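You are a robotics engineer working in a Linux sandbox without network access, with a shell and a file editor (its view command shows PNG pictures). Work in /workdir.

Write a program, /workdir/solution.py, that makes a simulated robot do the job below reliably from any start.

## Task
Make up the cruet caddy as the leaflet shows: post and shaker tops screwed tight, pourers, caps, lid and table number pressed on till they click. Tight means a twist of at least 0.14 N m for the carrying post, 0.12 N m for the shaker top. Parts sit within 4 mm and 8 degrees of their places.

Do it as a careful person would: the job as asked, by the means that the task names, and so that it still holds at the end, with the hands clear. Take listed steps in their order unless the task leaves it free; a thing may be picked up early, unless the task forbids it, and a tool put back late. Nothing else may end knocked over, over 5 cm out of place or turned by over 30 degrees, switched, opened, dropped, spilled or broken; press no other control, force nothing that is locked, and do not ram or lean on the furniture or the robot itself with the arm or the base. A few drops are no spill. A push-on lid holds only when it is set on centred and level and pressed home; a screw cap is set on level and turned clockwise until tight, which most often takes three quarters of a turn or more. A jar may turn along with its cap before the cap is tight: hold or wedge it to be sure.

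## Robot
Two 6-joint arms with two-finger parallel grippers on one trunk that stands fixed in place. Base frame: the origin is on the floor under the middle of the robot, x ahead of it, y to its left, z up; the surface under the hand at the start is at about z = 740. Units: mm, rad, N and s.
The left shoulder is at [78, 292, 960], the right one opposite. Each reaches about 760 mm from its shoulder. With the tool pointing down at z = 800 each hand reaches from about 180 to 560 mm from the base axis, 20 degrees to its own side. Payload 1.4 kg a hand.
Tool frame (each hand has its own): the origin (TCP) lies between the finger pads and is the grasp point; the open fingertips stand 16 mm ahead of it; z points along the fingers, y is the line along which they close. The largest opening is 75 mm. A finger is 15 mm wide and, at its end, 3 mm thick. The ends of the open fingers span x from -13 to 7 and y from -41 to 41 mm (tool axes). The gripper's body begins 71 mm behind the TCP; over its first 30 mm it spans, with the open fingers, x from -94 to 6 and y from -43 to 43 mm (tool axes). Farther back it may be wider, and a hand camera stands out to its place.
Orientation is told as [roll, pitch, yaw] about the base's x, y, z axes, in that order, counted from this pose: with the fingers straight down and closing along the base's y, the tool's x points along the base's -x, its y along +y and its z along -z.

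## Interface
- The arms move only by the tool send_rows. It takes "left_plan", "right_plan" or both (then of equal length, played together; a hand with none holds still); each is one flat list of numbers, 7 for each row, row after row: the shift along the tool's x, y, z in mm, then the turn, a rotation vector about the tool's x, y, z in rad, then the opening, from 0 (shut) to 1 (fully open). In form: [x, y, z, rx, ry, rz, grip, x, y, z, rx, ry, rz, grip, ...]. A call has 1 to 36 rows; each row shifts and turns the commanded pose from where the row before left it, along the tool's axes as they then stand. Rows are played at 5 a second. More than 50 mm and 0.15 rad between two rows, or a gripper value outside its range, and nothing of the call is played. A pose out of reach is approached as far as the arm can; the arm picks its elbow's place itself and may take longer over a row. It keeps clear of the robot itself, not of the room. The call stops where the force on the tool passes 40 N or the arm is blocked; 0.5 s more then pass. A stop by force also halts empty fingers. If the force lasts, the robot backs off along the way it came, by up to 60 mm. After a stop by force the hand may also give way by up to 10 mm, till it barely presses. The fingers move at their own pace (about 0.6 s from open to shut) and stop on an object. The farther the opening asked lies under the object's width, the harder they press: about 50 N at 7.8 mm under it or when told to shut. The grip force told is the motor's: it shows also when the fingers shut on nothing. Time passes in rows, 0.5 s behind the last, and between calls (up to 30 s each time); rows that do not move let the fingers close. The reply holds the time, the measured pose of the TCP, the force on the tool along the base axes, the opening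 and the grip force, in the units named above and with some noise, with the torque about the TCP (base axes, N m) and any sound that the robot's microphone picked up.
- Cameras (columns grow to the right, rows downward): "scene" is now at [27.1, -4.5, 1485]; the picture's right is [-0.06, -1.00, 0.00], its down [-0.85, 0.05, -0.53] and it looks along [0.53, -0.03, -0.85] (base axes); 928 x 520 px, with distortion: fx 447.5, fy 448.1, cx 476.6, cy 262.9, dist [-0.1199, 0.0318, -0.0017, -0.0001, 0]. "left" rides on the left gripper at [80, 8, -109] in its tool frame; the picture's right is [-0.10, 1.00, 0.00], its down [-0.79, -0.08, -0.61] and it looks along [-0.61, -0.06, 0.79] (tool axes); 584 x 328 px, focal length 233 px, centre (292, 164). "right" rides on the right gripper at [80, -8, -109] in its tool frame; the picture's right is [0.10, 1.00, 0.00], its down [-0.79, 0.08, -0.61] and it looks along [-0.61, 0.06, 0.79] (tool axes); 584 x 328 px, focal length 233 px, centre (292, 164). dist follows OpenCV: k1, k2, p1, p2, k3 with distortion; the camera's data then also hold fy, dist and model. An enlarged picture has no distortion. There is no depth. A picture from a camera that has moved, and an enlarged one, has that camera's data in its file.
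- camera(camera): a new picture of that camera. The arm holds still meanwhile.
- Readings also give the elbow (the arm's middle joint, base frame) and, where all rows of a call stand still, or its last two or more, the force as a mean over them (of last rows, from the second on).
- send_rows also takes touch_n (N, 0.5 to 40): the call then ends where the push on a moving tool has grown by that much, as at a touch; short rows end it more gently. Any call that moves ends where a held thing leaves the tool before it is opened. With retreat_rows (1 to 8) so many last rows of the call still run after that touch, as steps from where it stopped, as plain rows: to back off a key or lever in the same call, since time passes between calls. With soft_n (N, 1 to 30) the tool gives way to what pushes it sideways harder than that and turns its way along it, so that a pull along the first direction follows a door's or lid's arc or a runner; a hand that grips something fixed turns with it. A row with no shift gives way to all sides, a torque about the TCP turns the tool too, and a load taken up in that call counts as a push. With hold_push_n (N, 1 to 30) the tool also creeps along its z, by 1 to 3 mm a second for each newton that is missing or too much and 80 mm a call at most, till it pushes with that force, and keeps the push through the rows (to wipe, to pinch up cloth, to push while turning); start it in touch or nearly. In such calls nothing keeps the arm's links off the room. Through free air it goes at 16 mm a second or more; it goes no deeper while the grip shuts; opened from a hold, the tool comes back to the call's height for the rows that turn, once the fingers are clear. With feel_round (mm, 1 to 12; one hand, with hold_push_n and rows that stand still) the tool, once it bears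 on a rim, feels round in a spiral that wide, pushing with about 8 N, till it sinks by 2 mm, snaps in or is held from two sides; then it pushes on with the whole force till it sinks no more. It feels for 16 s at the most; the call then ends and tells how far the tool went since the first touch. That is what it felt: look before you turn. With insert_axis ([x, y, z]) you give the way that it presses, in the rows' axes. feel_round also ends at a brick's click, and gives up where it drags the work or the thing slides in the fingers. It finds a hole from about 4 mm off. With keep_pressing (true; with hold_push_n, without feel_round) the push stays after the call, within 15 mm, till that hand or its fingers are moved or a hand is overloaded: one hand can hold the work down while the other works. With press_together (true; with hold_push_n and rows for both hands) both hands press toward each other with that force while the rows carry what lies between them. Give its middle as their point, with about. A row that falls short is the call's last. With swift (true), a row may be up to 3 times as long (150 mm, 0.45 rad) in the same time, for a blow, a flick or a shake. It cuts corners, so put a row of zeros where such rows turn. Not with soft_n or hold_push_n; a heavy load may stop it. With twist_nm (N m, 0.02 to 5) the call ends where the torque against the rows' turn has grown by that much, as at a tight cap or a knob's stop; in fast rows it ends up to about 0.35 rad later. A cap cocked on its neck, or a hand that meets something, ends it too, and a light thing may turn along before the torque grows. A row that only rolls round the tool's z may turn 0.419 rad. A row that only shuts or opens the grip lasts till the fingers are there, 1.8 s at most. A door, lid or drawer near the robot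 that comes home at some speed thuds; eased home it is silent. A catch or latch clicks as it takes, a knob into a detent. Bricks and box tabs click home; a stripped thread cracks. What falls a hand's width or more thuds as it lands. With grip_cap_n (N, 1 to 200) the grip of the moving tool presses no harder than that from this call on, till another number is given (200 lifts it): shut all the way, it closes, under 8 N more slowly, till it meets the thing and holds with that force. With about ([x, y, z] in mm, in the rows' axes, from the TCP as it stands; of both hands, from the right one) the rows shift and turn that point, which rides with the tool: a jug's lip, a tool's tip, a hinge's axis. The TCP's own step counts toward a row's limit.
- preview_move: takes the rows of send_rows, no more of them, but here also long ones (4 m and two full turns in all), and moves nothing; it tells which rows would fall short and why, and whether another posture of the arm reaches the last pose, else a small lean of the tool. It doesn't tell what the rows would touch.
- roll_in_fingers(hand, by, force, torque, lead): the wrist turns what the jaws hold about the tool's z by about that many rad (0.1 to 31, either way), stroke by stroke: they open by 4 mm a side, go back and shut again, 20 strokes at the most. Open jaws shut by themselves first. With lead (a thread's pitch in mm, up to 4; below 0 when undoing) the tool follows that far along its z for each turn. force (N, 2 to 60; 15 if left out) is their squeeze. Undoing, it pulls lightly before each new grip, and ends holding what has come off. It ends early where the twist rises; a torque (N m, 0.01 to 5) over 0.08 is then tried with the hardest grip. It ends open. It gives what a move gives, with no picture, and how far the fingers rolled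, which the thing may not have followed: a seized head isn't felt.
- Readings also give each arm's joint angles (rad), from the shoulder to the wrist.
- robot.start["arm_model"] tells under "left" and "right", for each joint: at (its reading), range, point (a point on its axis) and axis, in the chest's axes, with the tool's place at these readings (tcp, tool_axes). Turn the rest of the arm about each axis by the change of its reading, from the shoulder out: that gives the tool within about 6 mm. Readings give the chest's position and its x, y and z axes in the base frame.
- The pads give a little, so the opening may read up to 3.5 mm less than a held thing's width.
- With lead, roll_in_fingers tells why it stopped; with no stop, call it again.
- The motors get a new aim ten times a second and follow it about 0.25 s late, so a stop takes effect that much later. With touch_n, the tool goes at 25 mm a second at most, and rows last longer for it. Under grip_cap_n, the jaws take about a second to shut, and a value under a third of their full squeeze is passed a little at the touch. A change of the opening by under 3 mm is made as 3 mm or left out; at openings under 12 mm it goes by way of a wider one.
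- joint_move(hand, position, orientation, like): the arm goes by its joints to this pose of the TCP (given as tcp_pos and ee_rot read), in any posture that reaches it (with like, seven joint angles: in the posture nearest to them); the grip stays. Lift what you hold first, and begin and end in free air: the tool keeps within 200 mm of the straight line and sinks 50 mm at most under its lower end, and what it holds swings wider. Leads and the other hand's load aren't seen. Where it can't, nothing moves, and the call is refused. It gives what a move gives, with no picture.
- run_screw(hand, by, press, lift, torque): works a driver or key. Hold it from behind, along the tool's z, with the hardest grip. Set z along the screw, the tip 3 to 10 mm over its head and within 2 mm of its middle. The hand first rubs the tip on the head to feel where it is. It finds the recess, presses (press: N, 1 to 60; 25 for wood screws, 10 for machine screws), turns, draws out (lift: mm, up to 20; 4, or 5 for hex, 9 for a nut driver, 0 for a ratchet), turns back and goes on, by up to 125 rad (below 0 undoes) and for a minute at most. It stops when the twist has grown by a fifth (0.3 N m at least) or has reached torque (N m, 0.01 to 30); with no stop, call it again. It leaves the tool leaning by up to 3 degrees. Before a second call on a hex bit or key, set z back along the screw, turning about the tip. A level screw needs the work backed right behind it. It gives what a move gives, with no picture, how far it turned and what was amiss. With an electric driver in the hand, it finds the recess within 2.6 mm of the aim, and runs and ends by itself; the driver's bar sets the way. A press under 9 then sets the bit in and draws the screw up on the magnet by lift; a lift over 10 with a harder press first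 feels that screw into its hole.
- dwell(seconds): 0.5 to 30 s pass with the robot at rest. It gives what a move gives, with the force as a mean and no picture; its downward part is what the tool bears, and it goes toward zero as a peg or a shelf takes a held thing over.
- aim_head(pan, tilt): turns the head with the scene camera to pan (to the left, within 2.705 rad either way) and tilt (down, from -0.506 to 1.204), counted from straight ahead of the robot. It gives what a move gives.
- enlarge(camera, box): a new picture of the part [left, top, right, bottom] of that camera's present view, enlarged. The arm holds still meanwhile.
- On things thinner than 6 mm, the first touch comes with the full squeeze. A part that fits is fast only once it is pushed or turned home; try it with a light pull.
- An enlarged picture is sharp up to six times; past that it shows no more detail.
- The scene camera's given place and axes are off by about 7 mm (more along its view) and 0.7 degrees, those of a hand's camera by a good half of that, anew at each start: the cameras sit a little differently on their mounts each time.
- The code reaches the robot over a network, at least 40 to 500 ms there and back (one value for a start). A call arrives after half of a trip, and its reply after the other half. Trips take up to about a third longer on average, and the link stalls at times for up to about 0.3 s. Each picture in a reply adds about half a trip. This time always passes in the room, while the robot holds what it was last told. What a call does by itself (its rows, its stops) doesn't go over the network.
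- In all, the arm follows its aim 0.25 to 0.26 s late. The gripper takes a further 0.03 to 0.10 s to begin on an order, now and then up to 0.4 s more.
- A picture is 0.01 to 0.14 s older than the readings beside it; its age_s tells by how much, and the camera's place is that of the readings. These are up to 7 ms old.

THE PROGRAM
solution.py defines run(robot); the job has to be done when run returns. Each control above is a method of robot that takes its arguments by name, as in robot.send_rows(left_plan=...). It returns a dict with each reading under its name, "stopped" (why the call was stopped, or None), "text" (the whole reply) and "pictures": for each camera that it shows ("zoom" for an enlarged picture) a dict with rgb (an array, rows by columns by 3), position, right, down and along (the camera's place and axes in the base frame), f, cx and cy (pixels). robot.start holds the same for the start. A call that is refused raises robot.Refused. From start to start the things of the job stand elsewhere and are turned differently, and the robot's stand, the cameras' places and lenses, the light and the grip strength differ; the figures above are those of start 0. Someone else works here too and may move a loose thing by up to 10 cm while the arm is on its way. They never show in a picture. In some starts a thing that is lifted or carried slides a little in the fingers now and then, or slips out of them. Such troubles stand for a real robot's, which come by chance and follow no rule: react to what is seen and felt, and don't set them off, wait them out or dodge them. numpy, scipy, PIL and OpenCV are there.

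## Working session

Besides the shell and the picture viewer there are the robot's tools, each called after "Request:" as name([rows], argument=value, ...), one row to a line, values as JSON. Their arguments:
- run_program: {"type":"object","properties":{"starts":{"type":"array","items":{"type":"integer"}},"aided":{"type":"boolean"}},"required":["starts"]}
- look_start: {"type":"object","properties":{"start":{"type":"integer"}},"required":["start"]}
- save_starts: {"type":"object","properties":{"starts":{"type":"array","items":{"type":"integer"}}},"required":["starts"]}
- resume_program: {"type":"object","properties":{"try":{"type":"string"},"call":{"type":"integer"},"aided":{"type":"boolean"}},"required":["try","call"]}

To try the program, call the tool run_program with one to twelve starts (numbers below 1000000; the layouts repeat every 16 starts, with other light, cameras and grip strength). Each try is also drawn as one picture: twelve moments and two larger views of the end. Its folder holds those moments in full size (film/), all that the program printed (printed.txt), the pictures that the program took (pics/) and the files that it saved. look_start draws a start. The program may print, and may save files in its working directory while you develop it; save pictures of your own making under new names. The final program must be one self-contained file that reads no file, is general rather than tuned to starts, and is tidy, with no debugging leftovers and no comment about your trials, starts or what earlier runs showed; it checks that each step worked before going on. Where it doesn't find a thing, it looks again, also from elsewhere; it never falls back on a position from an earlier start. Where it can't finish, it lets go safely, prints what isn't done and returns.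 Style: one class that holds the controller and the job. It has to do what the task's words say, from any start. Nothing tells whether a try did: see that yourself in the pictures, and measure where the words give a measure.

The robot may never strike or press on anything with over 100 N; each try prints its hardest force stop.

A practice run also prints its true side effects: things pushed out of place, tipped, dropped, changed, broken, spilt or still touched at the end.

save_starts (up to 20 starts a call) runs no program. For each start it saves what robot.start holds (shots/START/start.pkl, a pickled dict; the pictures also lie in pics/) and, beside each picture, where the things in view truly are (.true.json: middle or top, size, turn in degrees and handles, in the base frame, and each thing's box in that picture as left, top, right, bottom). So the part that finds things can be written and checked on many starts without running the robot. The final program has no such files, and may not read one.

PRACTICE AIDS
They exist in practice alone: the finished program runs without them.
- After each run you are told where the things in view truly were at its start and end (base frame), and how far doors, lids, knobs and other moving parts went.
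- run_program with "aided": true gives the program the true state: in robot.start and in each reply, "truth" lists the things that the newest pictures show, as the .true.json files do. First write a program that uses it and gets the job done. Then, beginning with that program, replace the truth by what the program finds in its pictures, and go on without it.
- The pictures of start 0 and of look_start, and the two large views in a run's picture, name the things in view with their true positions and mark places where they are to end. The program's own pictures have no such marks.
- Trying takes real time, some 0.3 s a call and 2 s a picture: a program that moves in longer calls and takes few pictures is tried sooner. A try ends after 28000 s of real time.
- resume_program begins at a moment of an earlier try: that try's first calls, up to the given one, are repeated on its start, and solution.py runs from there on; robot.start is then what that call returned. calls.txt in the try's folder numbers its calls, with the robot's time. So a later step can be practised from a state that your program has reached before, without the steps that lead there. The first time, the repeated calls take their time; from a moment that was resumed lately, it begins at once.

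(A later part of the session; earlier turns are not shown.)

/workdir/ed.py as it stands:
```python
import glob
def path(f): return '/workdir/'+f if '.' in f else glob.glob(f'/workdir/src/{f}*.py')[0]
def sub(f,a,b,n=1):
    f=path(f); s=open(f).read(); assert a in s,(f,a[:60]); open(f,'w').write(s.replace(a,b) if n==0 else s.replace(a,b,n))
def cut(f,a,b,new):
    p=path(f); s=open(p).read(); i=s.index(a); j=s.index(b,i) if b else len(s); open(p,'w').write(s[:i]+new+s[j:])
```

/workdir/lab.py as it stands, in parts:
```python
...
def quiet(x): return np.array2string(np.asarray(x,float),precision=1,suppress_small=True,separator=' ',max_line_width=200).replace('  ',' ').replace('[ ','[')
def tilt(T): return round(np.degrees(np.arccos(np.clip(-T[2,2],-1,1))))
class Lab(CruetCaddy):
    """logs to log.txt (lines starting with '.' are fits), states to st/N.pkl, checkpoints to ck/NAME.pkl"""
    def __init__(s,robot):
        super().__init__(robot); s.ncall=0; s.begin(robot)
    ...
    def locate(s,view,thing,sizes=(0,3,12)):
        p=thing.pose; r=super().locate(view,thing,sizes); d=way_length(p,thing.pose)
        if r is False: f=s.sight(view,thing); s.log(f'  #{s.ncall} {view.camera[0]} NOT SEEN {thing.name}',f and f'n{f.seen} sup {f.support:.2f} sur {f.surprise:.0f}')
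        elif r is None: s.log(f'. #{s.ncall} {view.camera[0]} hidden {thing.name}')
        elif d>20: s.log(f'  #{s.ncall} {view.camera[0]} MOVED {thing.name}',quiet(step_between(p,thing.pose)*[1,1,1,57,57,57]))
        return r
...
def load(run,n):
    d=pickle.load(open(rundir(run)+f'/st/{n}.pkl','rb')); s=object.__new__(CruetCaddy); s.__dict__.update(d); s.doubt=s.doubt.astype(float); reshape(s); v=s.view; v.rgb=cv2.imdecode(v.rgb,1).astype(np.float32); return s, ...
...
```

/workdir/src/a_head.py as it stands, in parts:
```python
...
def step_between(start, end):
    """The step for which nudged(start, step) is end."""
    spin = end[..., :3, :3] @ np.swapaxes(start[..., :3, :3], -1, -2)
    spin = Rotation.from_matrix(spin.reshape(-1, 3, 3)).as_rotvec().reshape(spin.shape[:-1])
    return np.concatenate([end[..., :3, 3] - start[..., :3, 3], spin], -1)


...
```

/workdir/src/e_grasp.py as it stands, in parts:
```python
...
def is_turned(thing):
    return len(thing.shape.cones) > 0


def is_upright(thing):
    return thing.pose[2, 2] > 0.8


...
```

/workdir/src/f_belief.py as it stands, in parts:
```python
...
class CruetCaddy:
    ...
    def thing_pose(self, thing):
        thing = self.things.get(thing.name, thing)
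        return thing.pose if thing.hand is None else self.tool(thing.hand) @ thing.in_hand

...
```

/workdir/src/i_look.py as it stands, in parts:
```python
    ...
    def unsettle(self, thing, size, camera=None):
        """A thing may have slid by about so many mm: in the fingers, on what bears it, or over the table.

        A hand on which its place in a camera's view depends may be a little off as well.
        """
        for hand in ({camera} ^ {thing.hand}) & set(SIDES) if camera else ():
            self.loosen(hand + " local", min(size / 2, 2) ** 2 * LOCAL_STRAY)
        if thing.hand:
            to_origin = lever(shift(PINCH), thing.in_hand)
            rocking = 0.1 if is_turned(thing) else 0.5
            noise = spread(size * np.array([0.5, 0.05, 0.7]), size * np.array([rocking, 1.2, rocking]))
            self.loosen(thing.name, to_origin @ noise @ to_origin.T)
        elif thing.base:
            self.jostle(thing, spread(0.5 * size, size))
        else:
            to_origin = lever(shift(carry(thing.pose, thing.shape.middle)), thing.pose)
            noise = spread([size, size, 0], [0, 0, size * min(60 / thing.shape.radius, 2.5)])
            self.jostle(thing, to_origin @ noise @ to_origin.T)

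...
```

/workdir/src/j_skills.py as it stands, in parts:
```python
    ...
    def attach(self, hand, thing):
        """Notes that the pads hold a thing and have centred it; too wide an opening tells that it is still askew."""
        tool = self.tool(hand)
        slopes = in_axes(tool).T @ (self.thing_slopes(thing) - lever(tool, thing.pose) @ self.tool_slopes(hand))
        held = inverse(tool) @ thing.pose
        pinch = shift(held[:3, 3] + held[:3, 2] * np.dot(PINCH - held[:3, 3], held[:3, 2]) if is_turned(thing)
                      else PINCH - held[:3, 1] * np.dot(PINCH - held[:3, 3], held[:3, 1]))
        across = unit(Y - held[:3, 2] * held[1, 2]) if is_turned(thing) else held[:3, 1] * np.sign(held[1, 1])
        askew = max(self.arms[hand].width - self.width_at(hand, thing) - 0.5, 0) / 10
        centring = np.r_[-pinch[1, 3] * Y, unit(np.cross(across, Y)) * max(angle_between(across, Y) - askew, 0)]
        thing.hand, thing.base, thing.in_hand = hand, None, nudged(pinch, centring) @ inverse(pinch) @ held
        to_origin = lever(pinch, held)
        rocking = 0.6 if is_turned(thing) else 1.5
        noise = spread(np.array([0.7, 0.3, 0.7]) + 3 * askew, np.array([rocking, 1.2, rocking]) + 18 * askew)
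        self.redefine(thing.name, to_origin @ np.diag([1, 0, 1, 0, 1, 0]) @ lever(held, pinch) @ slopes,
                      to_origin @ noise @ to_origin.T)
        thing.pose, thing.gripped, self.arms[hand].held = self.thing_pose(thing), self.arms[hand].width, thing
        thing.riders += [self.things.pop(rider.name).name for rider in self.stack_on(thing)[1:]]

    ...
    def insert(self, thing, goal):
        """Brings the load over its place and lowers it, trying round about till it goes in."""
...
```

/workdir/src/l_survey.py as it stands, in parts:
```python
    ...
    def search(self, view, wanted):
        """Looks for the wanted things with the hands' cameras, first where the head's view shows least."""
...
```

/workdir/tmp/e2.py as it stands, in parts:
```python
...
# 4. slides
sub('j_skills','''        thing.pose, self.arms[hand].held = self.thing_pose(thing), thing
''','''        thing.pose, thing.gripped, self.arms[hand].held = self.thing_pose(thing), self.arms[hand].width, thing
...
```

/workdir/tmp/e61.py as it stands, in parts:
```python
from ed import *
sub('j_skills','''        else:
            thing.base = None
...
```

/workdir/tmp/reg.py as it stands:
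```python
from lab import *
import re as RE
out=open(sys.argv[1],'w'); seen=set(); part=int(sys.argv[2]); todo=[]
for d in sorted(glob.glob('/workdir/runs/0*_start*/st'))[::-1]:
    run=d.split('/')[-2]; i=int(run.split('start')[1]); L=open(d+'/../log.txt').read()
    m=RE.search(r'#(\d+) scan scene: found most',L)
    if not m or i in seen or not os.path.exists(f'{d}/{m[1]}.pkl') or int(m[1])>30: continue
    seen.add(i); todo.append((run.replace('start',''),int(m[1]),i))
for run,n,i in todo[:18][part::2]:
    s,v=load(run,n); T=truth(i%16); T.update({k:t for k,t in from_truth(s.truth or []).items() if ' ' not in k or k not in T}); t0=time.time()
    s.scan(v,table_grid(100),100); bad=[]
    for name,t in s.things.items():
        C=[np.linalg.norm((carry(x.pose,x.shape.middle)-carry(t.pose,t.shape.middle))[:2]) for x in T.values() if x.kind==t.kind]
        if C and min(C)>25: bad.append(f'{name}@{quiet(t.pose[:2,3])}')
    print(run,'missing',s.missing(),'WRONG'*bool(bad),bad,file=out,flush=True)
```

```bash
cd /workdir; rm -rf runs/064*/pics runs/063*/pics; cat tmp/reg/b?.txt tmp/reg/err.txt; pgrep -f reg.py; cat lg.sh; ./lg.sh 064_106 'pourer 2' | cut -c1-150
```

```text
052_88 missing ['cap 2']  []
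052_82 missing ['leaflet', 'pourer 2', 'cap 2']  []
052_80 missing []  []
052_62 missing []  []
051_76 missing []  []
051_73 missing ['salt'] WRONG ['block@[544.1 234. ]', 'oil@[542.9 626. ]', 'vinegar@[560. 434.5]', 'pot@[345.4 590.3]', 'menu@[598.9 -3.1]', 'holder@[598.8 -3.3]', 'top 2@[470.5 475.6]']
051_69 missing []  []
051_64 missing []  []
048_52 missing ['napkins']  []
064_110 missing []  []
064_108 missing []  []
064_106 missing ['pourer 2']  []
052_88 missing ['cap 2']  []
052_82 missing ['leaflet', 'pourer 2', 'cap 2']  []
052_80 missing []  []
052_62 missing []  []
051_76 missing []  []
051_73 missing ['salt'] WRONG ['block@[544.1 234. ]', 'oil@[542.9 626. ]', 'vinegar@[560. 434.5]', 'pot@[345.4 590.3]', 'menu@[598.9 -3.1]', 'holder@[598.8 -3.3]', 'top 2@[470.5 475.6]']
# lg.sh RUN_START [PART]: log of a try, or of one part
f=$(ls -d /workdir/runs/${1%_*}_start${1#*_})/log.txt
if [ -n "$2" ]; then awk -v p="== $2" 'index($0,"== ")==1{on=(index($0,p)==1)} on' "$f"; else cat "$f"; fi | if [ -n "$FITS" ]; then cat; else grep -v '^\.'; fi | sed 's/^  //' | cut -c1-140
== pourer 2 #922 clock 1210 real 1723
#928 move pourer 2 cost 10.5 right place  from[694.6 -107.9] tilt 40 z16
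#940 grip w22.2
#943 r NOT SEEN pourer 2 n186 sup 0.43 sur 1
#943 move pourer 2 cost 8.4 right place  
#947 r MOVED pourer 2 [0. 3.1 0.6 9.1 2.5 0.1]
#948 s MOVED pourer 2 [1.4 -4.7 -0.6 -11.4 -2.9  0.2]
#953 r MOVED pourer 2 [0.  4.2 -1.9 9.1 2.3 0.2]
#954 s MOVED pourer 2 [1.4 -4.7 0.4 -8.8 -1.5 -0.2]
#968 lowered left 11.0 F[-5.1, -1.6, 2.8] off[2. -1. 9.] 2deg tilt 54
#970 pressed 6: peak 7.0 went[-0.2 2.  3.2]
#974 r MOVED pourer 2 [-1.4 5.6 -7.4 7.7 2.6 0.5]
#975 s MOVED pourer 2 [3.1 -6.7 4.8 -7.9 -1.4 -0.6]
#981 r MOVED pourer 2 [-1.2 7.1 -6.3 8.5 1.8 0.2]
#982 s MOVED pourer 2 [3.5 -6.9 4.5 -9. -1.5 -0.8]
#983 witness at 301 angle 83
#987 l MOVED pourer 2 [-2. -0.5 3.5 5.2 4.9 0.5]
#1000 lowered left 9.0 F[2.8, 0.9, 3.1] off[0.5 -0.6 7. ] 1deg tilt 52
#1002 pressed 6: peak 6.8 went[-0.7 0.9 1.5]
#1006 r MOVED pourer 2 [0.4 -1.2 -1.9 -8.6 -2.4 0.4]
#1030 lowered left 9.9 F[3.3, -0.6, 4.7] off[3.5 -1.1 7.9] 1deg tilt 48
#1032 pressed 6: peak 6.7 went[-0.3 0.4 1.1]
#1060 lowered left 12.4 F[-5.6, -1.1, 2.1] off[-1.5 0.3 10.4] 1deg tilt 52
#1063 pressed 6: peak 11.3 went[0. 1.9 1.4]
#1084 lowered left 10.2 F[-2.3, -1.5, 2.0] off[3.6 1.8 8.2] 2deg tilt 53
#1086 pressed 6: peak 6.9 went[0. 0.4 2.2]
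#1113 lowered left 10.0 F[4.1, 0.1, 4.6] off[1.1 -1.1 8. ] 2deg tilt 53
#1115 pressed 6: peak 7.9 went[1.4 0.4 1.8]
#1139 lowered left 13.8 F[-8.8, -2.1, 0.8] off[3.2 0.1 11.9] 1deg tilt 53
#1142 pressed 6: peak 10.2 went[-2.2 1.3 1.3]
#1161 lowered left 10.3 F[8.7, 1.6, 4.0] off[0.8 -0.8 8.3] 2deg tilt 53
#1163 pressed 6: peak 6.9 went[-1.8 1.1 1.4]
#1195 lowered left 9.7 F[7.5, 0.2, 2.3] off[5.5 -0.9 7.7] 2deg tilt 53
#1197 pressed 6: peak 7.0 went[-0.7 0.3 1.4]
#1228 lowered left 9.2 F[7.6, 2.2, 2.3] off[0.9 1.2 7.2] 2deg tilt 55
#1230 pressed 6: peak 7.2 went[-1.6 0.3 1.3]
#1259 lowered left 14.0 F[-0.9, -0.5, 4.8] off[3.5 -2. 12. ] 2deg tilt 53
#1261 pressed 6: peak 7.3 went[-0.3 0.7 3.1]
#1280 lowered left 15.2 F[6.9, 0.2, 4.7] off[-0.8 2.3 13.2] 2deg tilt 53
#1282 pressed 6: peak 7.6 went[-0.8 0.6 2.9]
#1284 RECOVER the pourer 2 does not go in
#1297 move pourer 2 cost 9.2 right table [337.6 203.7]L 
#1310 lowered left 9.1 F[-1.2, -3.8, 14.0]  tilt 39
#1319 move pourer 2 cost 3.1 left place  from[342.1 202.3] tilt 10 z40
#1328 grip w5.9
#1331 move pourer 2 cost 0.0 left place  
#1351 lowered left 12.4 F[-0.1, -0.6, 3.3] off[-1.2 0.2 10.4] 1deg tilt 83
#1354 pressed 6: peak 9.5 went[-0.7 0.4 0.1]
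#1362 witness at 266 angle 71
#1382 lowered left 3.3 F[-5.5, 2.4, 6.1] off[-4. -1.3 1.2] 1deg tilt 83
#1384 pressed 8: peak 8.2 went[-1. -1.7 0.9]
#1391 inspected pourer 2 off[-0.4 -0.4 1.4] 1deg true-est[-2.8 10.7 0.2] tilt 0
#1411 lowered left 8.4 F[2.3, -1.7, 7.3]  tilt 32
#1413 heard snap
#1414 pressed 32: peak 14.1 went[-0.5 0.2 0. ]
#1421 inspected pourer 2 off[-0.3 -0.4 1.4] 0deg true-est[-1.4 11. -0.9] tilt 0
```

```bash
cd /workdir && pkill -f reg.py; cat show.py; FITS=1 ./lg.sh 064_106 'pourer 2' | head -60 | cut -c1-150; K=1 C=3 ./py show.py 064_106 932:pourer_2 937:pourer_2 943:pourer_2 947:pourer_2,vinegar 953:pourer_2,vinegar 954:pourer_2,vinegar
```

```text
"""show.py RUN[_START] n:thing,thing ... overlays fits (or with prefix ~ the prior belief) on logged picture n"""
from lab import *
ims=[]
for a in sys.argv[2:]:
    if a[0]=='@': sys.argv[1]=a[1:]; continue
    n,*names=a.split(':'); s,v=load(sys.argv[1],n); names=[x.replace('_',' ') for x in names[0].split(',')] if names and names[0] else []; F=[]
    for nm in names:
        if nm[0]=='~': F.append(s.things[nm[1:]]); continue
        f=s.sight(v,s.things[nm])
        if f: F.append(f); print(n,nm,f.seen,round(f.support,2),round(f.surprise,1),quiet(step_between(s.things[nm].pose,f.pose)*[1,1,1,57,57,57]))
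    k=float(os.environ.get('K',1)); im=draw(v,F,s.blockers(v),s=k*584/v.size[0],gamma=.75)
    ims.append(cv2.resize(im if v.camera=='scene' else im[::-1,::-1],(int(584*k),int(328*k))))
grid(ims,min(len(ims),int(os.environ.get('C',2))))
== pourer 2 #922 clock 1210 real 1723
. #928 s pourer 2: n128 sup 0.69 sur 1 size 1 d[7. -1.3 -7.8 0. -0. -0.1]
#928 move pourer 2 cost 10.5 right place  from[694.6 -107.9] tilt 40 z16
. #931 r hidden block
. #931 r hidden stand
. #932 r pourer 2: n137 sup 0.68 sur 4 size 0 d[2.3 -1.5 0.2 -0.1 0.1 -0.3]
. #935 r pourer 2: n217 sup 0.80 sur 1 size 0 d[0.6 0.3 -0.5 0.  0.2 0.4]
#940 grip w22.2
#943 r NOT SEEN pourer 2 n186 sup 0.43 sur 1
#943 move pourer 2 cost 8.4 right place  
. #946 r block: n170 sup 0.85 sur 6 size 0 d[3.5 0.6 2.2 0.2 -0.3 -0.3]
. #947 r vinegar: n121 sup 0.74 sur 6 size 0 d[-0.1 -1.2 1. -0.3 -0. -0. ]
. #947 r pourer 2: n137 sup 0.66 sur 9 size 4 d[0.1 3.3 0.2 9.1 2.5 0.1]
#947 r MOVED pourer 2 [0. 3.1 0.6 9.1 2.5 0.1]
. #948 s vinegar: n363 sup 0.86 sur 6 size 0 d[-4. -0.7 4.7 -0.3 0. -0.1]
. #948 s pourer 2: n89 sup 0.77 sur 1 size 12 d[3.4 -4.5 -3. -11.4 -3.  0.2]
#948 s MOVED pourer 2 [1.4 -4.7 -0.6 -11.4 -2.9  0.2]
. #952 r block: n191 sup 0.90 sur 1 size 0 d[-0.9 0.7 0.1 -0.2 -0.  0.2]
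. #953 r vinegar: n124 sup 0.77 sur 2 size 0 d[-0.3 -0.6 0.1 -0.1 0.1 -0. ]
. #953 r pourer 2: n145 sup 0.70 sur 7 size 4 d[0.1 4.4 -2.4 9.1 2.4 0.2]
#953 r MOVED pourer 2 [0.  4.2 -1.9 9.1 2.3 0.2]
. #954 s vinegar: n335 sup 0.86 sur 6 size 0 d[-4.2 -0.5 5.4 -0.1 0.1 -0. ]
. #954 s pourer 2: n91 sup 0.76 sur 4 size 4 d[2.7 -4.5 -1.3 -8.9 -1.4 -0.2]
#954 s MOVED pourer 2 [1.4 -4.7 0.4 -8.8 -1.5 -0.2]
#968 lowered left 11.0 F[-5.1, -1.6, 2.8] off[2. -1. 9.] 2deg tilt 54
#970 pressed 6: peak 7.0 went[-0.2 2.  3.2]
. #973 r block: n194 sup 0.90 sur 1 size 0 d[-0.6 0.9 0.9 0. -0.1 0.2]
. #974 r vinegar: n128 sup 0.82 sur 3 size 0 d[-0.2 -0.5 0.7 -0.3 0.1 0. ]
. #974 r pourer 2: n130 sup 0.76 sur 2 size 12 d[-1.5 5.7 -7.6 7.7 2.7 0.5]
#974 r MOVED pourer 2 [-1.4 5.6 -7.4 7.7 2.6 0.5]
. #975 s vinegar: n306 sup 0.88 sur 3 size 0 d[-3.2 -0.6 4. -0.  0.1 -0. ]
. #975 s pourer 2: n87 sup 0.80 sur 5 size 5 d[2.9 -6.7 5.1 -7.9 -1.4 -0.6]
#975 s MOVED pourer 2 [3.1 -6.7 4.8 -7.9 -1.4 -0.6]
. #980 r block: n174 sup 0.89 sur 2 size 0 d[2.1 -0.4 0.9 -0. -0.1 -0.1]
. #981 r vinegar: n120 sup 0.81 sur 1 size 0 d[-0.1 -0.3 0.2 -0.1 0.1 0. ]
. #981 r pourer 2: n132 sup 0.75 sur 1 size 12 d[-1.3 7.1 -6.5 8.5 1.8 0.2]
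#981 r MOVED pourer 2 [-1.2 7.1 -6.3 8.5 1.8 0.2]
. #982 s vinegar: n334 sup 0.86 sur 4 size 0 d[-3.7 -0.3 4. -0.  0. -0.2]
. #982 s pourer 2: n86 sup 0.81 sur 8 size 4 d[3.6 -6.9 4.4 -9. -1.4 -0.8]
#982 s MOVED pourer 2 [3.5 -6.9 4.5 -9. -1.5 -0.8]
#983 witness at 301 angle 83
. #985 r block: n180 sup 0.88 sur 3 size 0 d[2.1 -0.8 1.4 -0.1 -0.1 -0.1]
. #986 l block: n67 sup 0.86 sur 1 size 0 d[-0.1 -1.3 -0. -0.1 0.  0.2]
. #987 l vinegar: n245 sup 0.81 sur 1 size 0 d[-0.2 -0.2 -0.6 0.1 0.  0.1]
. #987 l pourer 2: n76 sup 0.74 sur 9 size 12 d[-3.6 -0.9 3.6 5.  5.6 0.6]
#987 l MOVED pourer 2 [-2. -0.5 3.5 5.2 4.9 0.5]
. #988 s vinegar: n358 sup 0.86 sur 3 size 0 d[-2.7 -0.3 3.8 -0.1 -0.  0. ]
. #988 s pourer 2: n86 sup 0.84 sur 10 size 0.5 d[2.7 1.3 -4.5 -4.8 -0.9 -0.6]
. #989 r vinegar: n121 sup 0.81 sur 2 size 0 d[-2.3 -0.7 0.2 -0.3 0.7 0. ]
. #989 r pourer 2: n143 sup 0.84 sur 2 size 0.5 d[-0.8 -0.  1.8 0.1 0.2 0.3]
#1000 lowered left 9.0 F[2.8, 0.9, 3.1] off[0.5 -0.6 7. ] 1deg tilt 52
#1002 pressed 6: peak 6.8 went[-0.7 0.9 1.5]
. #1005 r block: n205 sup 0.92 sur 1 size 0 d[-0.6 1.1 0.  0. -0.  0.2]
. #1006 r hidden vinegar
. #1006 r pourer 2: n136 sup 0.70 sur 4 size 5 d[0.4 -1.2 -2. -8.6 -2.4 0.5]
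#1006 r MOVED pourer 2 [0.4 -1.2 -1.9 -8.6 -2.4 0.4]
. #1007 s vinegar: n314 sup 0.87 sur 5 size 0 d[-2.8 -0.6 4.5 -0.1 0.  0.1]
. #1007 s pourer 2: n86 sup 0.80 sur 11 size 2 d[4.9 0.6 -4.6 6.9 1.5 1. ]
. #1008 l block: n60 sup 0.86 sur 2 size 0 d[1.8 0.1 -0.5 0.2 -0.5 -0. ]
. #1009 l vinegar: n243 sup 0.83 sur 5 size 0 d[-0.3 1.2 -0.2 -0.1 0.3 0.3]
932 pourer 2 136 0.68 3.6 [2.3 -1.5 0.2 -0.1 0.1 -0.3]Traceback (most recent call last):
  File "/workdir/show.py", line 6, in <module>
    n,*names=a.split(':'); s,v=load(sys.argv[1],n); names=[x.replace('_',' ') for x in names[0].split(',')] if names and names[0] else []; F=[]
                               ~~~~^^^^^^^^^^^^^^^
  File "/workdir/lab.py", line 101, in load
    d=pickle.load(open(rundir(run)+f'/st/{n}.pkl','rb')); s=object.__new__(CruetCaddy); s.__dict__.update(d); s.doubt=s.doubt.astype(float); reshape(s); v=s.view; v.rgb=cv2.imdecode(v.rgb,1).astype(np.float32); return s,v
                  ~~~~^^^^^^^^^^^^^^^^^^^^^^^^^^^^^^^^^
FileNotFoundError: [Errno 2] No such file or directory: '/workdir/runs/064_start106/st/937.pkl'
```

```bash
cd /workdir && K=1.1 C=2 ./py show.py 064_106 935:pourer_2 943:~pourer_2 947:pourer_2,vinegar 953:pourer_2 954:pourer_2,vinegar 987:pourer_2,vinegar
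```

```text
935 pourer 2 217 0.8 1.5 [0.6 0.3 -0.5 0.  0.2 0.5]
947 pourer 2 144 0.47 1.7 [0.3 -0.9 -0.2 -1.1 0.1 0. ]
947 vinegar 121 0.76 6.4 [-0.1 -1.2 1. -0.3 -0.1 -0. ]
953 pourer 2 134 0.51 2.3 [0.3 1. -2.6 0.2 -0.4 -0.1]
954 pourer 2 104 0.55 5.5 [0.4 1.1 -3.4 -0.5 0.1 -0. ]
954 vinegar 335 0.86 6.3 [-4.2 -0.5 5.4 -0.1 0.1 -0. ]
987 pourer 2 73 0.54 11.7 [-1.3 -1.  3.6 0.3 0.3 -0.3]
987 vinegar 245 0.81 1.4 [-0.2 -0.2 -0.7 0.1 0.  0. ]
```

View /workdir/tmp/a.png

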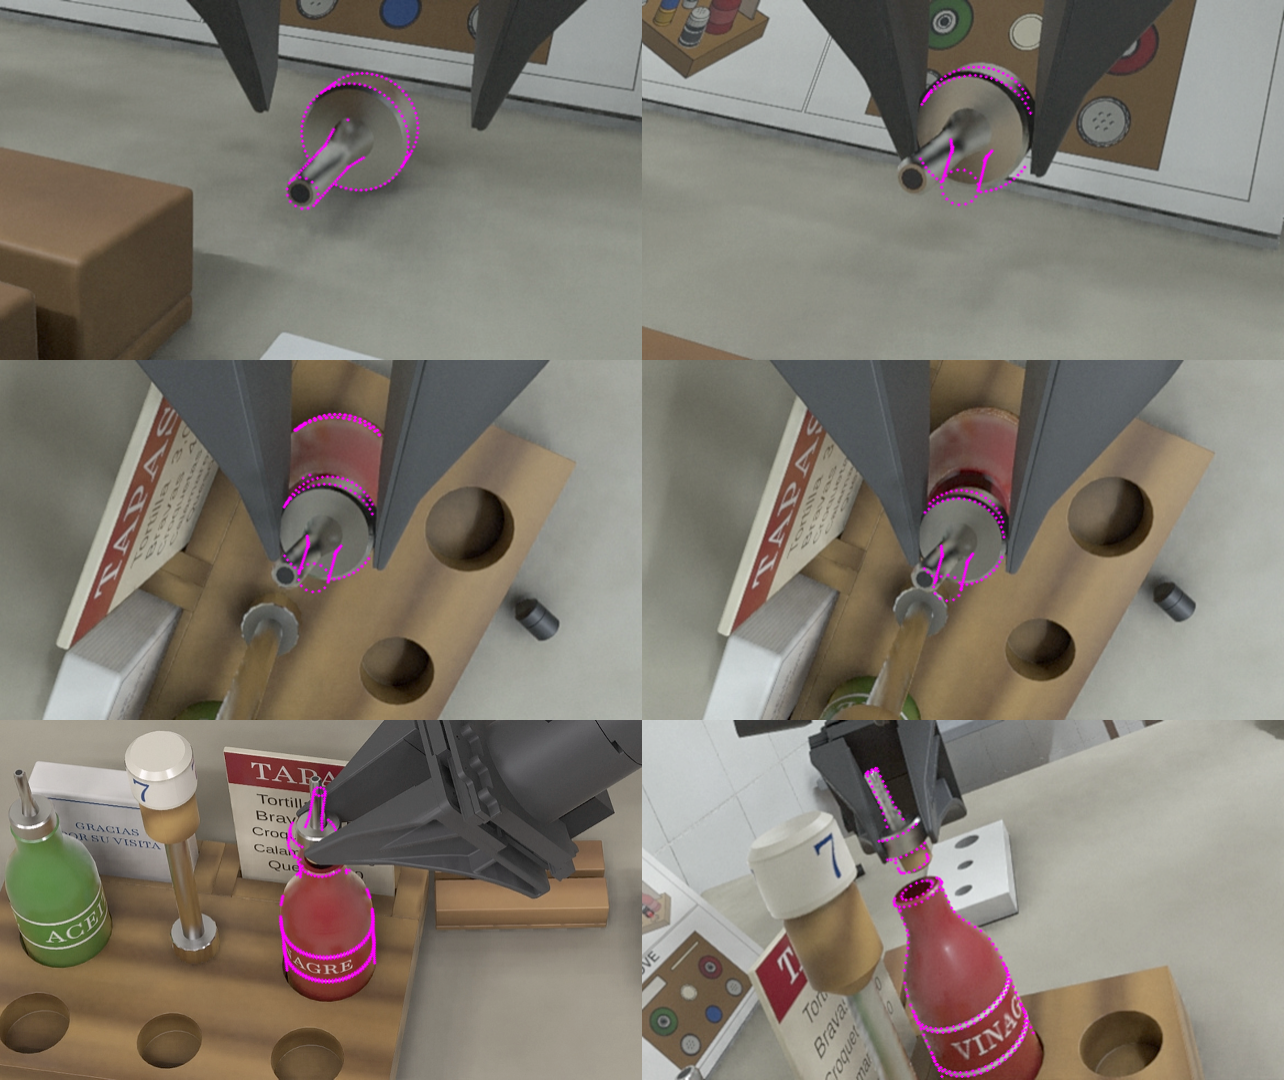

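```bash
cd /workdir && cat > tmp/w.py <<'EOF'
import glob,re,collections
W=collections.defaultdict(list)
for f in sorted(glob.glob('/workdir/runs/0[56]*/log.txt')):
    L=open(f).read().split('\n'); cur=None
    for i,l in enumerate(L):
        m=re.search(r'move (\w+)( \d)? cost .* from\[.*\] tilt (\d+) z(\d+)',l)
        if m: cur=(m[1],int(m[4]))
        g=re.search(r'grip w([\d.]+)',l)
        if g and cur:
            nxt=next((x for x in L[i+1:i+3] if cur[0] in x),''); s=re.search(r'sup ([\d.]+) sur (\d+)(?: size (\S+))?',nxt)
            W[cur].append((float(g[1]),f.split('/')[-2].replace('start',''),l.split()[0],s and (s[1],s[3],'NOT' if 'NOT' in nxt else ''))); cur=None
for k in sorted(W):
    v=sorted(W[k]); print(k,len(v),'w',v[0][0],v[len(v)//4][0],v[len(v)//2][0],v[3*len(v)//4][0],v[-1][0])
    for x in v:
        if x[3] and (x[3][2] or x[3][1]!='0' or float(x[3][0])<.62): print('     ',x)
EOF
python3 tmp/w.py; sed -n 270,300p src/c_vision.py
```

```text
('cap', 6) 2 w 13.2 13.2 13.3 13.3 13.3
('cap', 8) 8 w 12.7 13.0 13.0 13.3 13.5
('cap', 9) 33 w 11.4 12.9 13.0 13.2 32.1
      (12.6, '052_63', '#984', ('0.68', '12', ''))
      (13.0, '051_66', '#953', ('0.75', '3', ''))
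      (13.3, '051_64', '#812', ('0.86', '3', ''))
      (13.3, '051_73', '#741', ('0.69', '3', ''))
('cap', 10) 14 w 12.0 13.0 13.3 13.3 13.6
      (13.1, '051_64', '#736', ('0.84', '3', ''))
('cap', 11) 4 w 13.0 13.2 13.3 13.3 13.3
      (13.2, '051_71', '#832', ('0.58', '3', ''))
('cap', 12) 1 w 19.7 19.7 19.7 19.7 19.7
('cap', 13) 1 w 12.8 12.8 12.8 12.8 12.8
('cap', 17) 1 w 12.8 12.8 12.8 12.8 12.8
('lid', 10) 1 w 30.7 30.7 30.7 30.7 30.7
('lid', 16) 8 w 30.3 30.7 30.7 30.8 30.8
('lid', 17) 3 w 30.4 30.4 30.4 30.6 30.6
('lid', 20) 5 w 30.0 30.0 30.6 30.7 30.8
('lid', 21) 2 w 30.4 30.4 30.7 30.7 30.7
('lid', 22) 1 w 30.7 30.7 30.7 30.7 30.7
('menu', 102) 3 w 2.9 2.9 3.0 3.1 3.1
('menu', 103) 2 w 3.0 3.0 3.1 3.1 3.1
('menu', 104) 2 w 3.0 3.0 3.2 3.2 3.2
('menu', 105) 4 w 3.0 3.0 3.1 3.1 3.1
('menu', 106) 10 w 3.0 3.0 3.0 3.1 3.3
('napkins', 52) 4 w 20.2 20.2 20.3 20.3 20.3
('napkins', 64) 13 w 20.2 20.3 20.3 20.4 20.7
('napkins', 65) 1 w 20.2 20.2 20.2 20.2 20.2
('napkins', 66) 7 w 20.2 20.3 20.4 20.5 20.5
('napkins', 67) 6 w 20.2 20.4 20.5 20.5 20.5
('number', 9) 1 w 29.7 29.7 29.7 29.7 29.7
('number', 15) 20 w 30.1 30.4 30.6 30.8 31.1
      (30.3, '052_80', '#210', ('0.80', '12', ''))
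('number', 16) 1 w 30.9 30.9 30.9 30.9 30.9
('oil', 54) 11 w 47.5 47.6 47.7 48.0 48.1
('oil', 55) 2 w 47.6 47.6 48.1 48.1 48.1
('oil', 56) 7 w 47.3 47.5 47.7 48.0 48.1
('oil', 57) 3 w 47.8 47.8 47.9 48.0 48.0
('pepper', 37) 16 w 34.3 34.6 34.6 34.7 34.8
      (34.7, '064_108', '#1094', ('0.72', '3', ''))
('pepper', 38) 7 w 34.5 34.6 34.6 34.8 35.1
('pepper', 40) 2 w 34.6 34.6 34.6 34.6 34.6
('pepper', 41) 1 w 34.8 34.8 34.8 34.8 34.8
('post', 118) 7 w 26.6 26.8 27.0 27.0 27.0
('post', 119) 9 w 26.4 26.5 26.7 26.9 27.1
      (26.7, '052_80', '#64', ('0.71', '12', ''))
('post', 120) 6 w 26.4 26.5 26.6 26.6 26.9
('pot', 35) 16 w 30.4 30.5 30.6 30.7 30.8
('pot', 36) 5 w 30.3 30.4 30.6 30.7 31.7
('pourer', 15) 5 w 13.5 21.0 21.5 22.4 23.0
      (13.5, '052_80', '#732', ('0.65', '3', ''))
      (22.4, '064_107', '#727', ('0.77', '12', ''))
      (23.0, '051_64', '#612', ('0.43', None, 'NOT'))
('pourer', 16) 5 w 21.0 21.4 21.4 21.4 22.2
      (22.2, '064_106', '#940', ('0.43', None, 'NOT'))
('pourer', 17) 5 w 20.9 21.2 21.3 21.4 21.4
('pourer', 39) 4 w 5.9 5.9 6.1 6.3 6.3
('pourer', 40) 25 w 5.4 5.8 6.0 6.3 6.6
('pourer', 41) 11 w 5.4 5.7 5.8 5.9 6.3
('pourer', 42) 3 w 5.7 5.7 6.1 24.0 24.0
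('pourer', 43) 1 w 5.9 5.9 5.9 5.9 5.9
('salt', 37) 22 w 34.3 34.6 34.6 34.8 34.8
('salt', 38) 8 w 34.5 34.6 34.7 34.8 34.9
('top', 5) 5 w 33.1 33.4 33.8 34.1 34.6
('top', 11) 1 w 33.2 33.2 33.2 33.2 33.2
('top', 13) 37 w 32.0 33.7 33.9 34.0 34.3
      (34.2, '052_82', '#1233', ('0.75', '3', ''))
('top', 14) 12 w 33.1 33.6 34.0 34.0 34.2
('vinegar', 54) 7 w 47.6 47.7 47.9 48.0 48.0
('vinegar', 55) 2 w 47.5 47.5 48.0 48.0 48.0
('vinegar', 56) 8 w 47.5 47.5 47.9 48.0 48.1
('vinegar', 57) 1 w 47.5 47.5 47.5 47.5 47.5
('vinegar', 63) 1 w 48.6 48.6 48.6 48.6 48.6
      (48.6, '052_81', '#1381', ('0.34', None, 'NOT'))
('vinegar', 103) 1 w 25.9 25.9 25.9 25.9 25.9
('vinegar', 104) 4 w 22.3 23.1 24.1 25.1 25.1
    if np.mean(np.sum(slopes @ thing.spread * slopes, -1)) < 1.5 ** 2:
        return [thing.pose], 5
    sliding = pixel_slopes(view, thing, np.tile(points.mean(0), (2, 1)), np.eye(2))
    firmness = np.linalg.inv(sliding @ thing.spread @ sliding.T + 0.01 * np.eye(2))
    gain = thing.spread @ sliding.T @ firmness
    sizes, ways = np.linalg.eigh(thing.spread - gain @ sliding @ thing.spread)
    ways = ways * np.sqrt(np.maximum(sizes, 0))
    _, sizes, mixes = np.linalg.svd(slopes @ ways / np.sqrt(len(local)), full_matrices=False)
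    factor = int(np.clip(min(max(sizes[0] / 3, view.f / project(view, points[0])[1] / 1.5), pixels.std(0).max() / 9), 1, 4))
    small = shrunk(view, factor)
    reach = int(min(3.5 / np.sqrt(np.linalg.eigvalsh(firmness)[0]) / factor + 2, 150))
    shifts = factor * np.stack(np.meshgrid(*[np.arange(-reach, reach + 1)] * 2), -1)
    counts = np.minimum(np.round(1.1 * sizes[:3] / factor), (6, 2, 1)).astype(int)
    found = []
    for amounts in product(*[np.linspace(-2.5, 2.5, 2 * count + 1) if count else [0] for count in counts]):
        if np.dot(amounts, amounts) < 9:
            pose = nudged(thing.pose, ways @ mixes[:3].T @ amounts)
            _, pixels, normals = contour(small, changed(thing, pose=pose), blockers, 3.0)
            score = edge_scores(small, pixels, normals, reach)
            score -= 0.006 * (np.sum(shifts @ firmness * shifts, -1) + np.dot(amounts, amounts))
            peaks = np.where(score == maximum_filter(score, 7), score, -1).ravel()
            found += [(peaks[i], nudged(pose, gain @ shifts.reshape(-1, 2)[i])) for i in np.argsort(-peaks)[:3]]
    found.sort(key=lambda candidate: -candidate[0])
    return [pose for score, pose in found[:4] if score > 0.7 * found[0][0]], 3 + 3 * factor


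def find(view, thing, blockers):
    """The best fit of a thing in a view, or None where it is out of sight."""
    poses, reach = guesses(view, thing, blockers)
    fits = [fit(view, thing, blockers, pose, reach) for pose in poses]
    return max(fits, key=lambda found: found.support - 0.004 * found.surprise, default=None)
```

```bash
cd /workdir && cat > tmp/e66.py <<'EOF'
from ed import *
sub('e_grasp','def is_upright(thing):','''def may_rock(thing):
    """Whether a load may sit askew between the pads: a flat one, or a pourer that is held by its short collar."""
    return not is_turned(thing) or thing.kind == "pourer" and thing.gripped > 18


def is_upright(thing):''')
sub('i_look','rocking = 0.1 if is_turned(thing) else 0.5','rocking = 0.5 if may_rock(thing) else 0.1')
sub('j_skills','''        rocking = 0.6 if is_turned(thing) else 1.5
''','''        thing.gripped = self.arms[hand].width
        rocking = 1.5 if may_rock(thing) else 0.6
''')
sub('j_skills','thing.pose, thing.gripped, self.arms[hand].held = self.thing_pose(thing), self.arms[hand].width, thing','thing.pose, self.arms[hand].held = self.thing_pose(thing), thing')
EOF
python3 -c "import sys; sys.path.insert(0,'/workdir'); exec(open('tmp/e66.py').read())"
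cat > tmp/t9.py <<'EOF'
from lab import *
for run,n in(('064_106',943),('064_106',947),('051_64',615),('064_107',730)):
    s,v=load(run,n); t=next(a.held for a in s.arms.values() if a.held); t=s.things[t.name]; a=t.in_hand; acc=s.accept
    def A(v,f): print('  sup',round(f.support,2),'size',f.size,f.seen,round(f.surprise,1)); acc(v,f)
    s.accept=A; r=s.locate(v,t); print(run,n,t.name,r,quiet(step_between(a,t.in_hand)*[1,1,1,57,57,57]),'askew',round(np.degrees(np.arcsin(t.in_hand[1,2]))))
EOF
./py tmp/t9.py; for i in 103 107 108 109 110 111; do echo "--- $i"; ./lg.sh 064_$i | grep -v "twist\|heard\|pressed\|inspected\|lowered\|grip w\| move \|STOP\|arc \|hooked\|witness" | cut -c1-130; done
```

```text
  sup 0.7 size 12 186 5.3
064_106 943 pourer 2 True [-3.2 -3.9 3.  8.7 -0.1 9.9] askew 13
  sup 0.76 size 12 151 8.2
064_106 947 pourer 2 True [-5.6 -0.7 12.8 6.5 8.7 2.7] askew 6
--- 103
#13 scan scene: found most missing ['top 2', 'cap 2']
#22 scan scene: found [] missing ['top 2', 'cap 2']
#41 looked round left 5
#62 looked round right 5
#68 scan right: found [] missing ['top 2', 'cap 2']
#73 scan left: found [] missing ['top 2', 'cap 2']
#76 l NOT SEEN menu n50 sup 0.31 sur 0
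#77 scan left: found ['top 2'] missing ['cap 2']
#81 r NOT SEEN menu n21 sup 0.17 sur 0
#82 scan right: found [] missing ['cap 2']
#86 scan right: found ['cap 2'] missing []
== corners #87
#87 drag False
== post #88 clock 197 real 549
== number #255 clock 450 real 760
== menu #307 clock 505 real 817
== napkins #451 clock 651 real 971
== oil #519 clock 742 real 1095
== vinegar #591 clock 822 real 1192
== pourer 1 #648 clock 898 real 1278
== pourer 2 #772 clock 1053 real 1446
#782 r NOT SEEN block n27 sup 0.23 sur 0
== cap 1 #870 clock 1172 real 1578
== cap 2 #956 clock 1271 real 1692
#999 scan right: found [] missing ['cap 2']
== salt #1056 clock 1397 real 1831
== pot #1109 clock 1462 real 1893
#1115 shove? pot at[598.1 -143.3] cost inf False
== pepper #1162 clock 1566 real 2022
== top 1 #1215 clock 1628 real 2087
== top 2 #1355 clock 1834 real 2289
== lid #1521 clock 2063 real 2511
== review #1586
END #1607 clock 2146.2 real 2624
--- 107
#13 scan scene: found most missing []
#32 looked round left 5
#53 looked round right 5
== corners #56
#56 drag False
== post #57 clock 150 real 480
== number #235 clock 492 real 773
== menu #293 clock 580 real 861
== napkins #401 clock 752 real 1087
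== oil #470 clock 868 real 1227
== vinegar #535 clock 969 real 1354
== pourer 1 #595 clock 1069 real 1470
== pourer 2 #712 clock 1245 real 1647
#730 r MOVED pourer 2 [-3.3 -2.9 -3.4 -12.8 16.8  1.1]
#752 s MOVED pourer 2 [2.2  7.8 -0.  -0.  0. -13.2]
== cap 1 #865 clock 1486 real 1878
#871 s MOVED cap 1 [-16.1 -3.7  0.  0.  0. 177.5]
#908 r NOT SEEN stand n92 sup 0.31 sur 6
#909 r detected cap 1 [414.6 -331.6 747.2] axis [1. -0. 0.] true-est[11.4 9.6 -0.2] tilt 90
#909 scan right: found ['cap 1'] missing []
== cap 2 #993 clock 1691 real 2056
#1038 scan right: found [] missing ['cap 2']
== pepper #1093 clock 1853 real 2214
== salt #1160 clock 1969 real 2334
== pot #1223 clock 2072 real 2419
== top 1 #1283 clock 2172 real 2516
#1293 l NOT SEEN block n117 sup 0.42 sur 4
== top 2 #1443 clock 2473 real 2822
== lid #1611 clock 2785 real 3080
== review #1685
END #1706 clock 2907.7 real 3236
--- 108
#13 scan scene: found most missing []
#32 looked round left 5
#53 looked round right 5
== corners #56
#56 drag False
== post #57 clock 134 real 490
== number #230 clock 415 real 737
#239 r NOT SEEN block n185 sup 0.46 sur 1
== menu #283 clock 484 real 800
== napkins #358 clock 584 real 901
== oil #424 clock 678 real 1021
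== vinegar #512 clock 808 real 1174
== pourer 1 #569 clock 875 real 1248
== pourer 2 #660 clock 991 real 1375
== cap 1 #748 clock 1111 real 1487
== cap 2 #841 clock 1229 real 1617
#885 scan left: found [] missing ['cap 2']
== salt #965 clock 1400 real 1782
== pot #1021 clock 1468 real 1848
== pepper #1079 clock 1538 real 1914
== top 1 #1142 clock 1619 real 1979
== top 2 #1276 clock 1849 real 2193
== lid #1408 clock 2071 real 2409
== review #1466
END #1487 clock 2147.4 real 2513
--- 109
#13 scan scene: found most missing ['napkins']
#22 scan scene: found [] missing ['napkins']
#41 looked round left 5
#62 looked round right 5
#68 scan left: found [] missing ['napkins']
#72 scan left: found [] missing ['napkins']
#76 scan left: found ['napkins'] missing []
== corners #77
#77 drag [-18.3 -35.2  0. ]
#100 dragged [-9.8 -20.4  0.  0.  0.  -1. ]
== post #101 clock 205 real 593
== number #289 clock 476 real 826
== menu #342 clock 532 real 892
== napkins #410 clock 601 real 963
#416 s MOVED holder [14.9 5.8 -0. -0.1 -0.1 9.2]
== oil #545 clock 747 real 1167
== vinegar #603 clock 807 real 1232
== pourer 1 #670 clock 888 real 1342
== pourer 2 #793 clock 1013 real 1479
#814 RECOVER the fingers missed the pourer 2
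#831 s detected pourer 2 [650.8 -71.4 751.5] axis [0.4 -0.9 -0. ] true-est[-1.8 2.4 -0.5] tilt 90
#831 scan scene: found ['pourer 2'] missing []
#831 shove? pourer 2 at[641.4 -48. ] cost 21.3 right by[-42.2 -17.1  0. ] dip 5.0 z9 tilt 52
#835 r detected pourer 2 [651.3 -72.5 751.5] axis [0.4 -0.9 -0. ] true-est[-2.3 3.5 -0.5] tilt 90
#835 scan right: found ['pourer 2'] missing []
#850 r MOVED pourer 2 [15.9 5.6 -0.  0.  0. -9.2]
#861 scan right: found [] missing ['pourer 2']
== cap 1 #951 clock 1203 real 1700
== cap 2 #1043 clock 1293 real 1795
== pot #1136 clock 1398 real 1903
== salt #1199 clock 1461 real 1968
== pepper #1254 clock 1524 real 2026
#1264 l NOT SEEN pepper n368 sup 0.15 sur 1
#1265 scan left: found [] missing ['pepper']
#1266 s NOT SEEN pepper n204 sup 0.11 sur 2
#1266 RECOVER the pepper is not where it was
#1281 s detected pepper [659.1 328.4 771.2] axis [0. 0. 1.] true-est[0.9 1.6 -0.2] tilt 0
#1281 scan scene: found ['pepper'] missing []
#1285 l detected pepper [661.5 331.5 771.1] axis [-0. -0. 1.] true-est[-1.5 -1.5 -0.1] tilt 0
#1285 scan left: found ['pepper'] missing []
== top 1 #1340 clock 1628 real 2162
== top 2 #1486 clock 1835 real 2376
== lid #1621 clock 2026 real 2580
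== review #1694
END #1715 clock 2112.7 real 2690
--- 110
#13 scan scene: found most missing []
#32 looked round left 5
#53 looked round right 5
== corners #56
#56 drag False
== post #57 clock 144 real 496
#63 s MOVED pourer 2 [5.4 1.5 -0. -0. -0. 11.8]
== number #266 clock 542 real 844
== menu #324 clock 628 real 915
== napkins #399 clock 744 real 1058
== oil #480 clock 870 real 1208
#491 l NOT SEEN block n84 sup 0.34 sur 1
== vinegar #536 clock 958 real 1304
== pourer 1 #604 clock 1069 real 1440
== pourer 2 #687 clock 1204 real 1554
== cap 1 #773 clock 1341 real 1700
== cap 2 #852 clock 1460 real 1809
== pot #936 clock 1597 real 1936
== salt #1040 clock 1741 real 2094
== pepper #1104 clock 1852 real 2194
== top 1 #1169 clock 1978 real 2343
== top 2 #1368 clock 2325 real 2693
END #1818 clock 3192.3 real 3607
--- 111
#13 scan scene: found most missing ['pourer 1', 'pourer 2']
#22 scan scene: found [] missing ['pourer 1', 'pourer 2']
#41 looked round left 5
#62 looked round right 5
#68 scan left: found [] missing ['pourer 1', 'pourer 2']
#71 l NOT SEEN napkins n39 sup 0.16 sur 0
#72 scan left: found [] missing ['pourer 1', 'pourer 2']
#76 scan left: found ['pourer 1'] missing ['pourer 2']
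#81 scan right: found [] missing ['pourer 2']
#86 scan left: found [] missing ['pourer 2']
#90 scan left: found [] missing ['pourer 2']
#95 scan right: found [] missing ['pourer 2']
#99 l NOT SEEN vinegar n104 sup 0.27 sur 0
#100 scan left: found [] missing ['pourer 2']
#104 scan left: found [] missing ['pourer 2']
#108 scan left: found [] missing ['pourer 2']
#111 l NOT SEEN menu n62 sup 0.37 sur 0
#112 scan left: found [] missing ['pourer 2']
#115 l NOT SEEN oil n67 sup 0.22 sur 0
#115 l NOT SEEN vinegar n63 sup 0.32 sur 0
#116 scan left: found [] missing ['pourer 2']
#120 scan left: found [] missing ['pourer 2']
#121 SHORT row 23 (row 23: the arm would meet the other arm; short by 5.0 mm and 0.017 rad)
#122 RECOVER the left arm did not get where it was going
#137 scan scene: found [] missing ['pourer 2']
#146 scan scene: found [] missing ['pourer 2']
#165 looked round left 5
#186 looked round right 5
#192 scan left: found [] missing ['pourer 2']
#196 scan left: found [] missing ['pourer 2']
#200 scan left: found [] missing ['pourer 2']
#204 r NOT SEEN oil n41 sup 0.23 sur 1
#204 r NOT SEEN vinegar n68 sup 0.46 sur 0
#205 scan right: found [] missing ['pourer 2']
#210 scan left: found [] missing ['pourer 2']
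#214 scan left: found [] missing ['pourer 2']
#218 r NOT SEEN oil n47 sup 0.23 sur 0
#219 scan right: found [] missing ['pourer 2']
#223 l NOT SEEN vinegar n103 sup 0.23 sur 0
#224 scan left: found [] missing ['pourer 2']
#228 scan left: found ['pourer 2'] missing []
== corners #229
#229 drag False
== post #230 clock 569 real 841
#237 s MOVED pourer 1 [2.  2.4 -0. -0. -0.  8.2]
== number #419 clock 935 real 1156
== menu #472 clock 1017 real 1239
== napkins #610 clock 1202 real 1446
#617 s MOVED holder [2.6 -1.3 -0.1 0.2 0.2 -6.6]
== oil #678 clock 1316 real 1556
== vinegar #731 clock 1395 real 1647
== pourer 1 #802 clock 1505 real 1761
== pourer 2 #895 clock 1655 real 1887
== cap 1 #985 clock 1799 real 2002
#994 r NOT SEEN stand n24 sup 0.14 sur 0
== cap 2 #1080 clock 1946 real 2137
#1090 r NOT SEEN cap 2 n132 sup 0.12 sur 2
#1091 scan right: found [] missing ['cap 2']
#1092 s NOT SEEN cap 2 n46 sup 0.13 sur 0
#1092 RECOVER the cap 2 is not where it was
#1110 s detected cap 2 [407.4 -47.1 747.1] axis [-0.5 0.9 -0. ] true-est[1.6 -11.9 -0.1] tilt 90
#1110 scan scene: found ['cap 2'] missing []
#1114 l detected cap 2 [407.2 -46.9 747.1] axis [-0.5 0.9 0. ] true-est[1.8 -12.1 -0.1] tilt 90
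#1114 scan left: found ['cap 2'] missing []
== pot #1197 clock 2129 real 2316
== salt #1265 clock 2230 real 2411
== pepper #1325 clock 2332 real 2497
== top 1 #1387 clock 2423 real 2593
== top 2 #1528 clock 2687 real 2834
== lid #1672 clock 2950 real 3058
== review #1732
END #1753 clock 3045.1 real 3179Traceback (most recent call last):
  File "/workdir/tmp/t9.py", line 3, in <module>
    s,v=load(run,n); t=next(a.held for a in s.arms.values() if a.held); t=s.things[t.name]; a=t.in_hand; acc=s.accept
        ~~~~^^^^^^^
  File "/workdir/lab.py", line 101, in load
    d=pickle.load(open(rundir(run)+f'/st/{n}.pkl','rb')); s=object.__new__(CruetCaddy); s.__dict__.update(d); s.doubt=s.doubt.astype(float); reshape(s); v=s.view; v.rgb=cv2.imdecode(v.rgb,1).astype(np.float32); return s,v
                  ~~~~^^^^^^^^^^^^^^^^^^^^^^^^^^^^^^^^^
FileNotFoundError: [Errno 2] No such file or directory: '/workdir/runs/051_start64/st/615.pkl'
```

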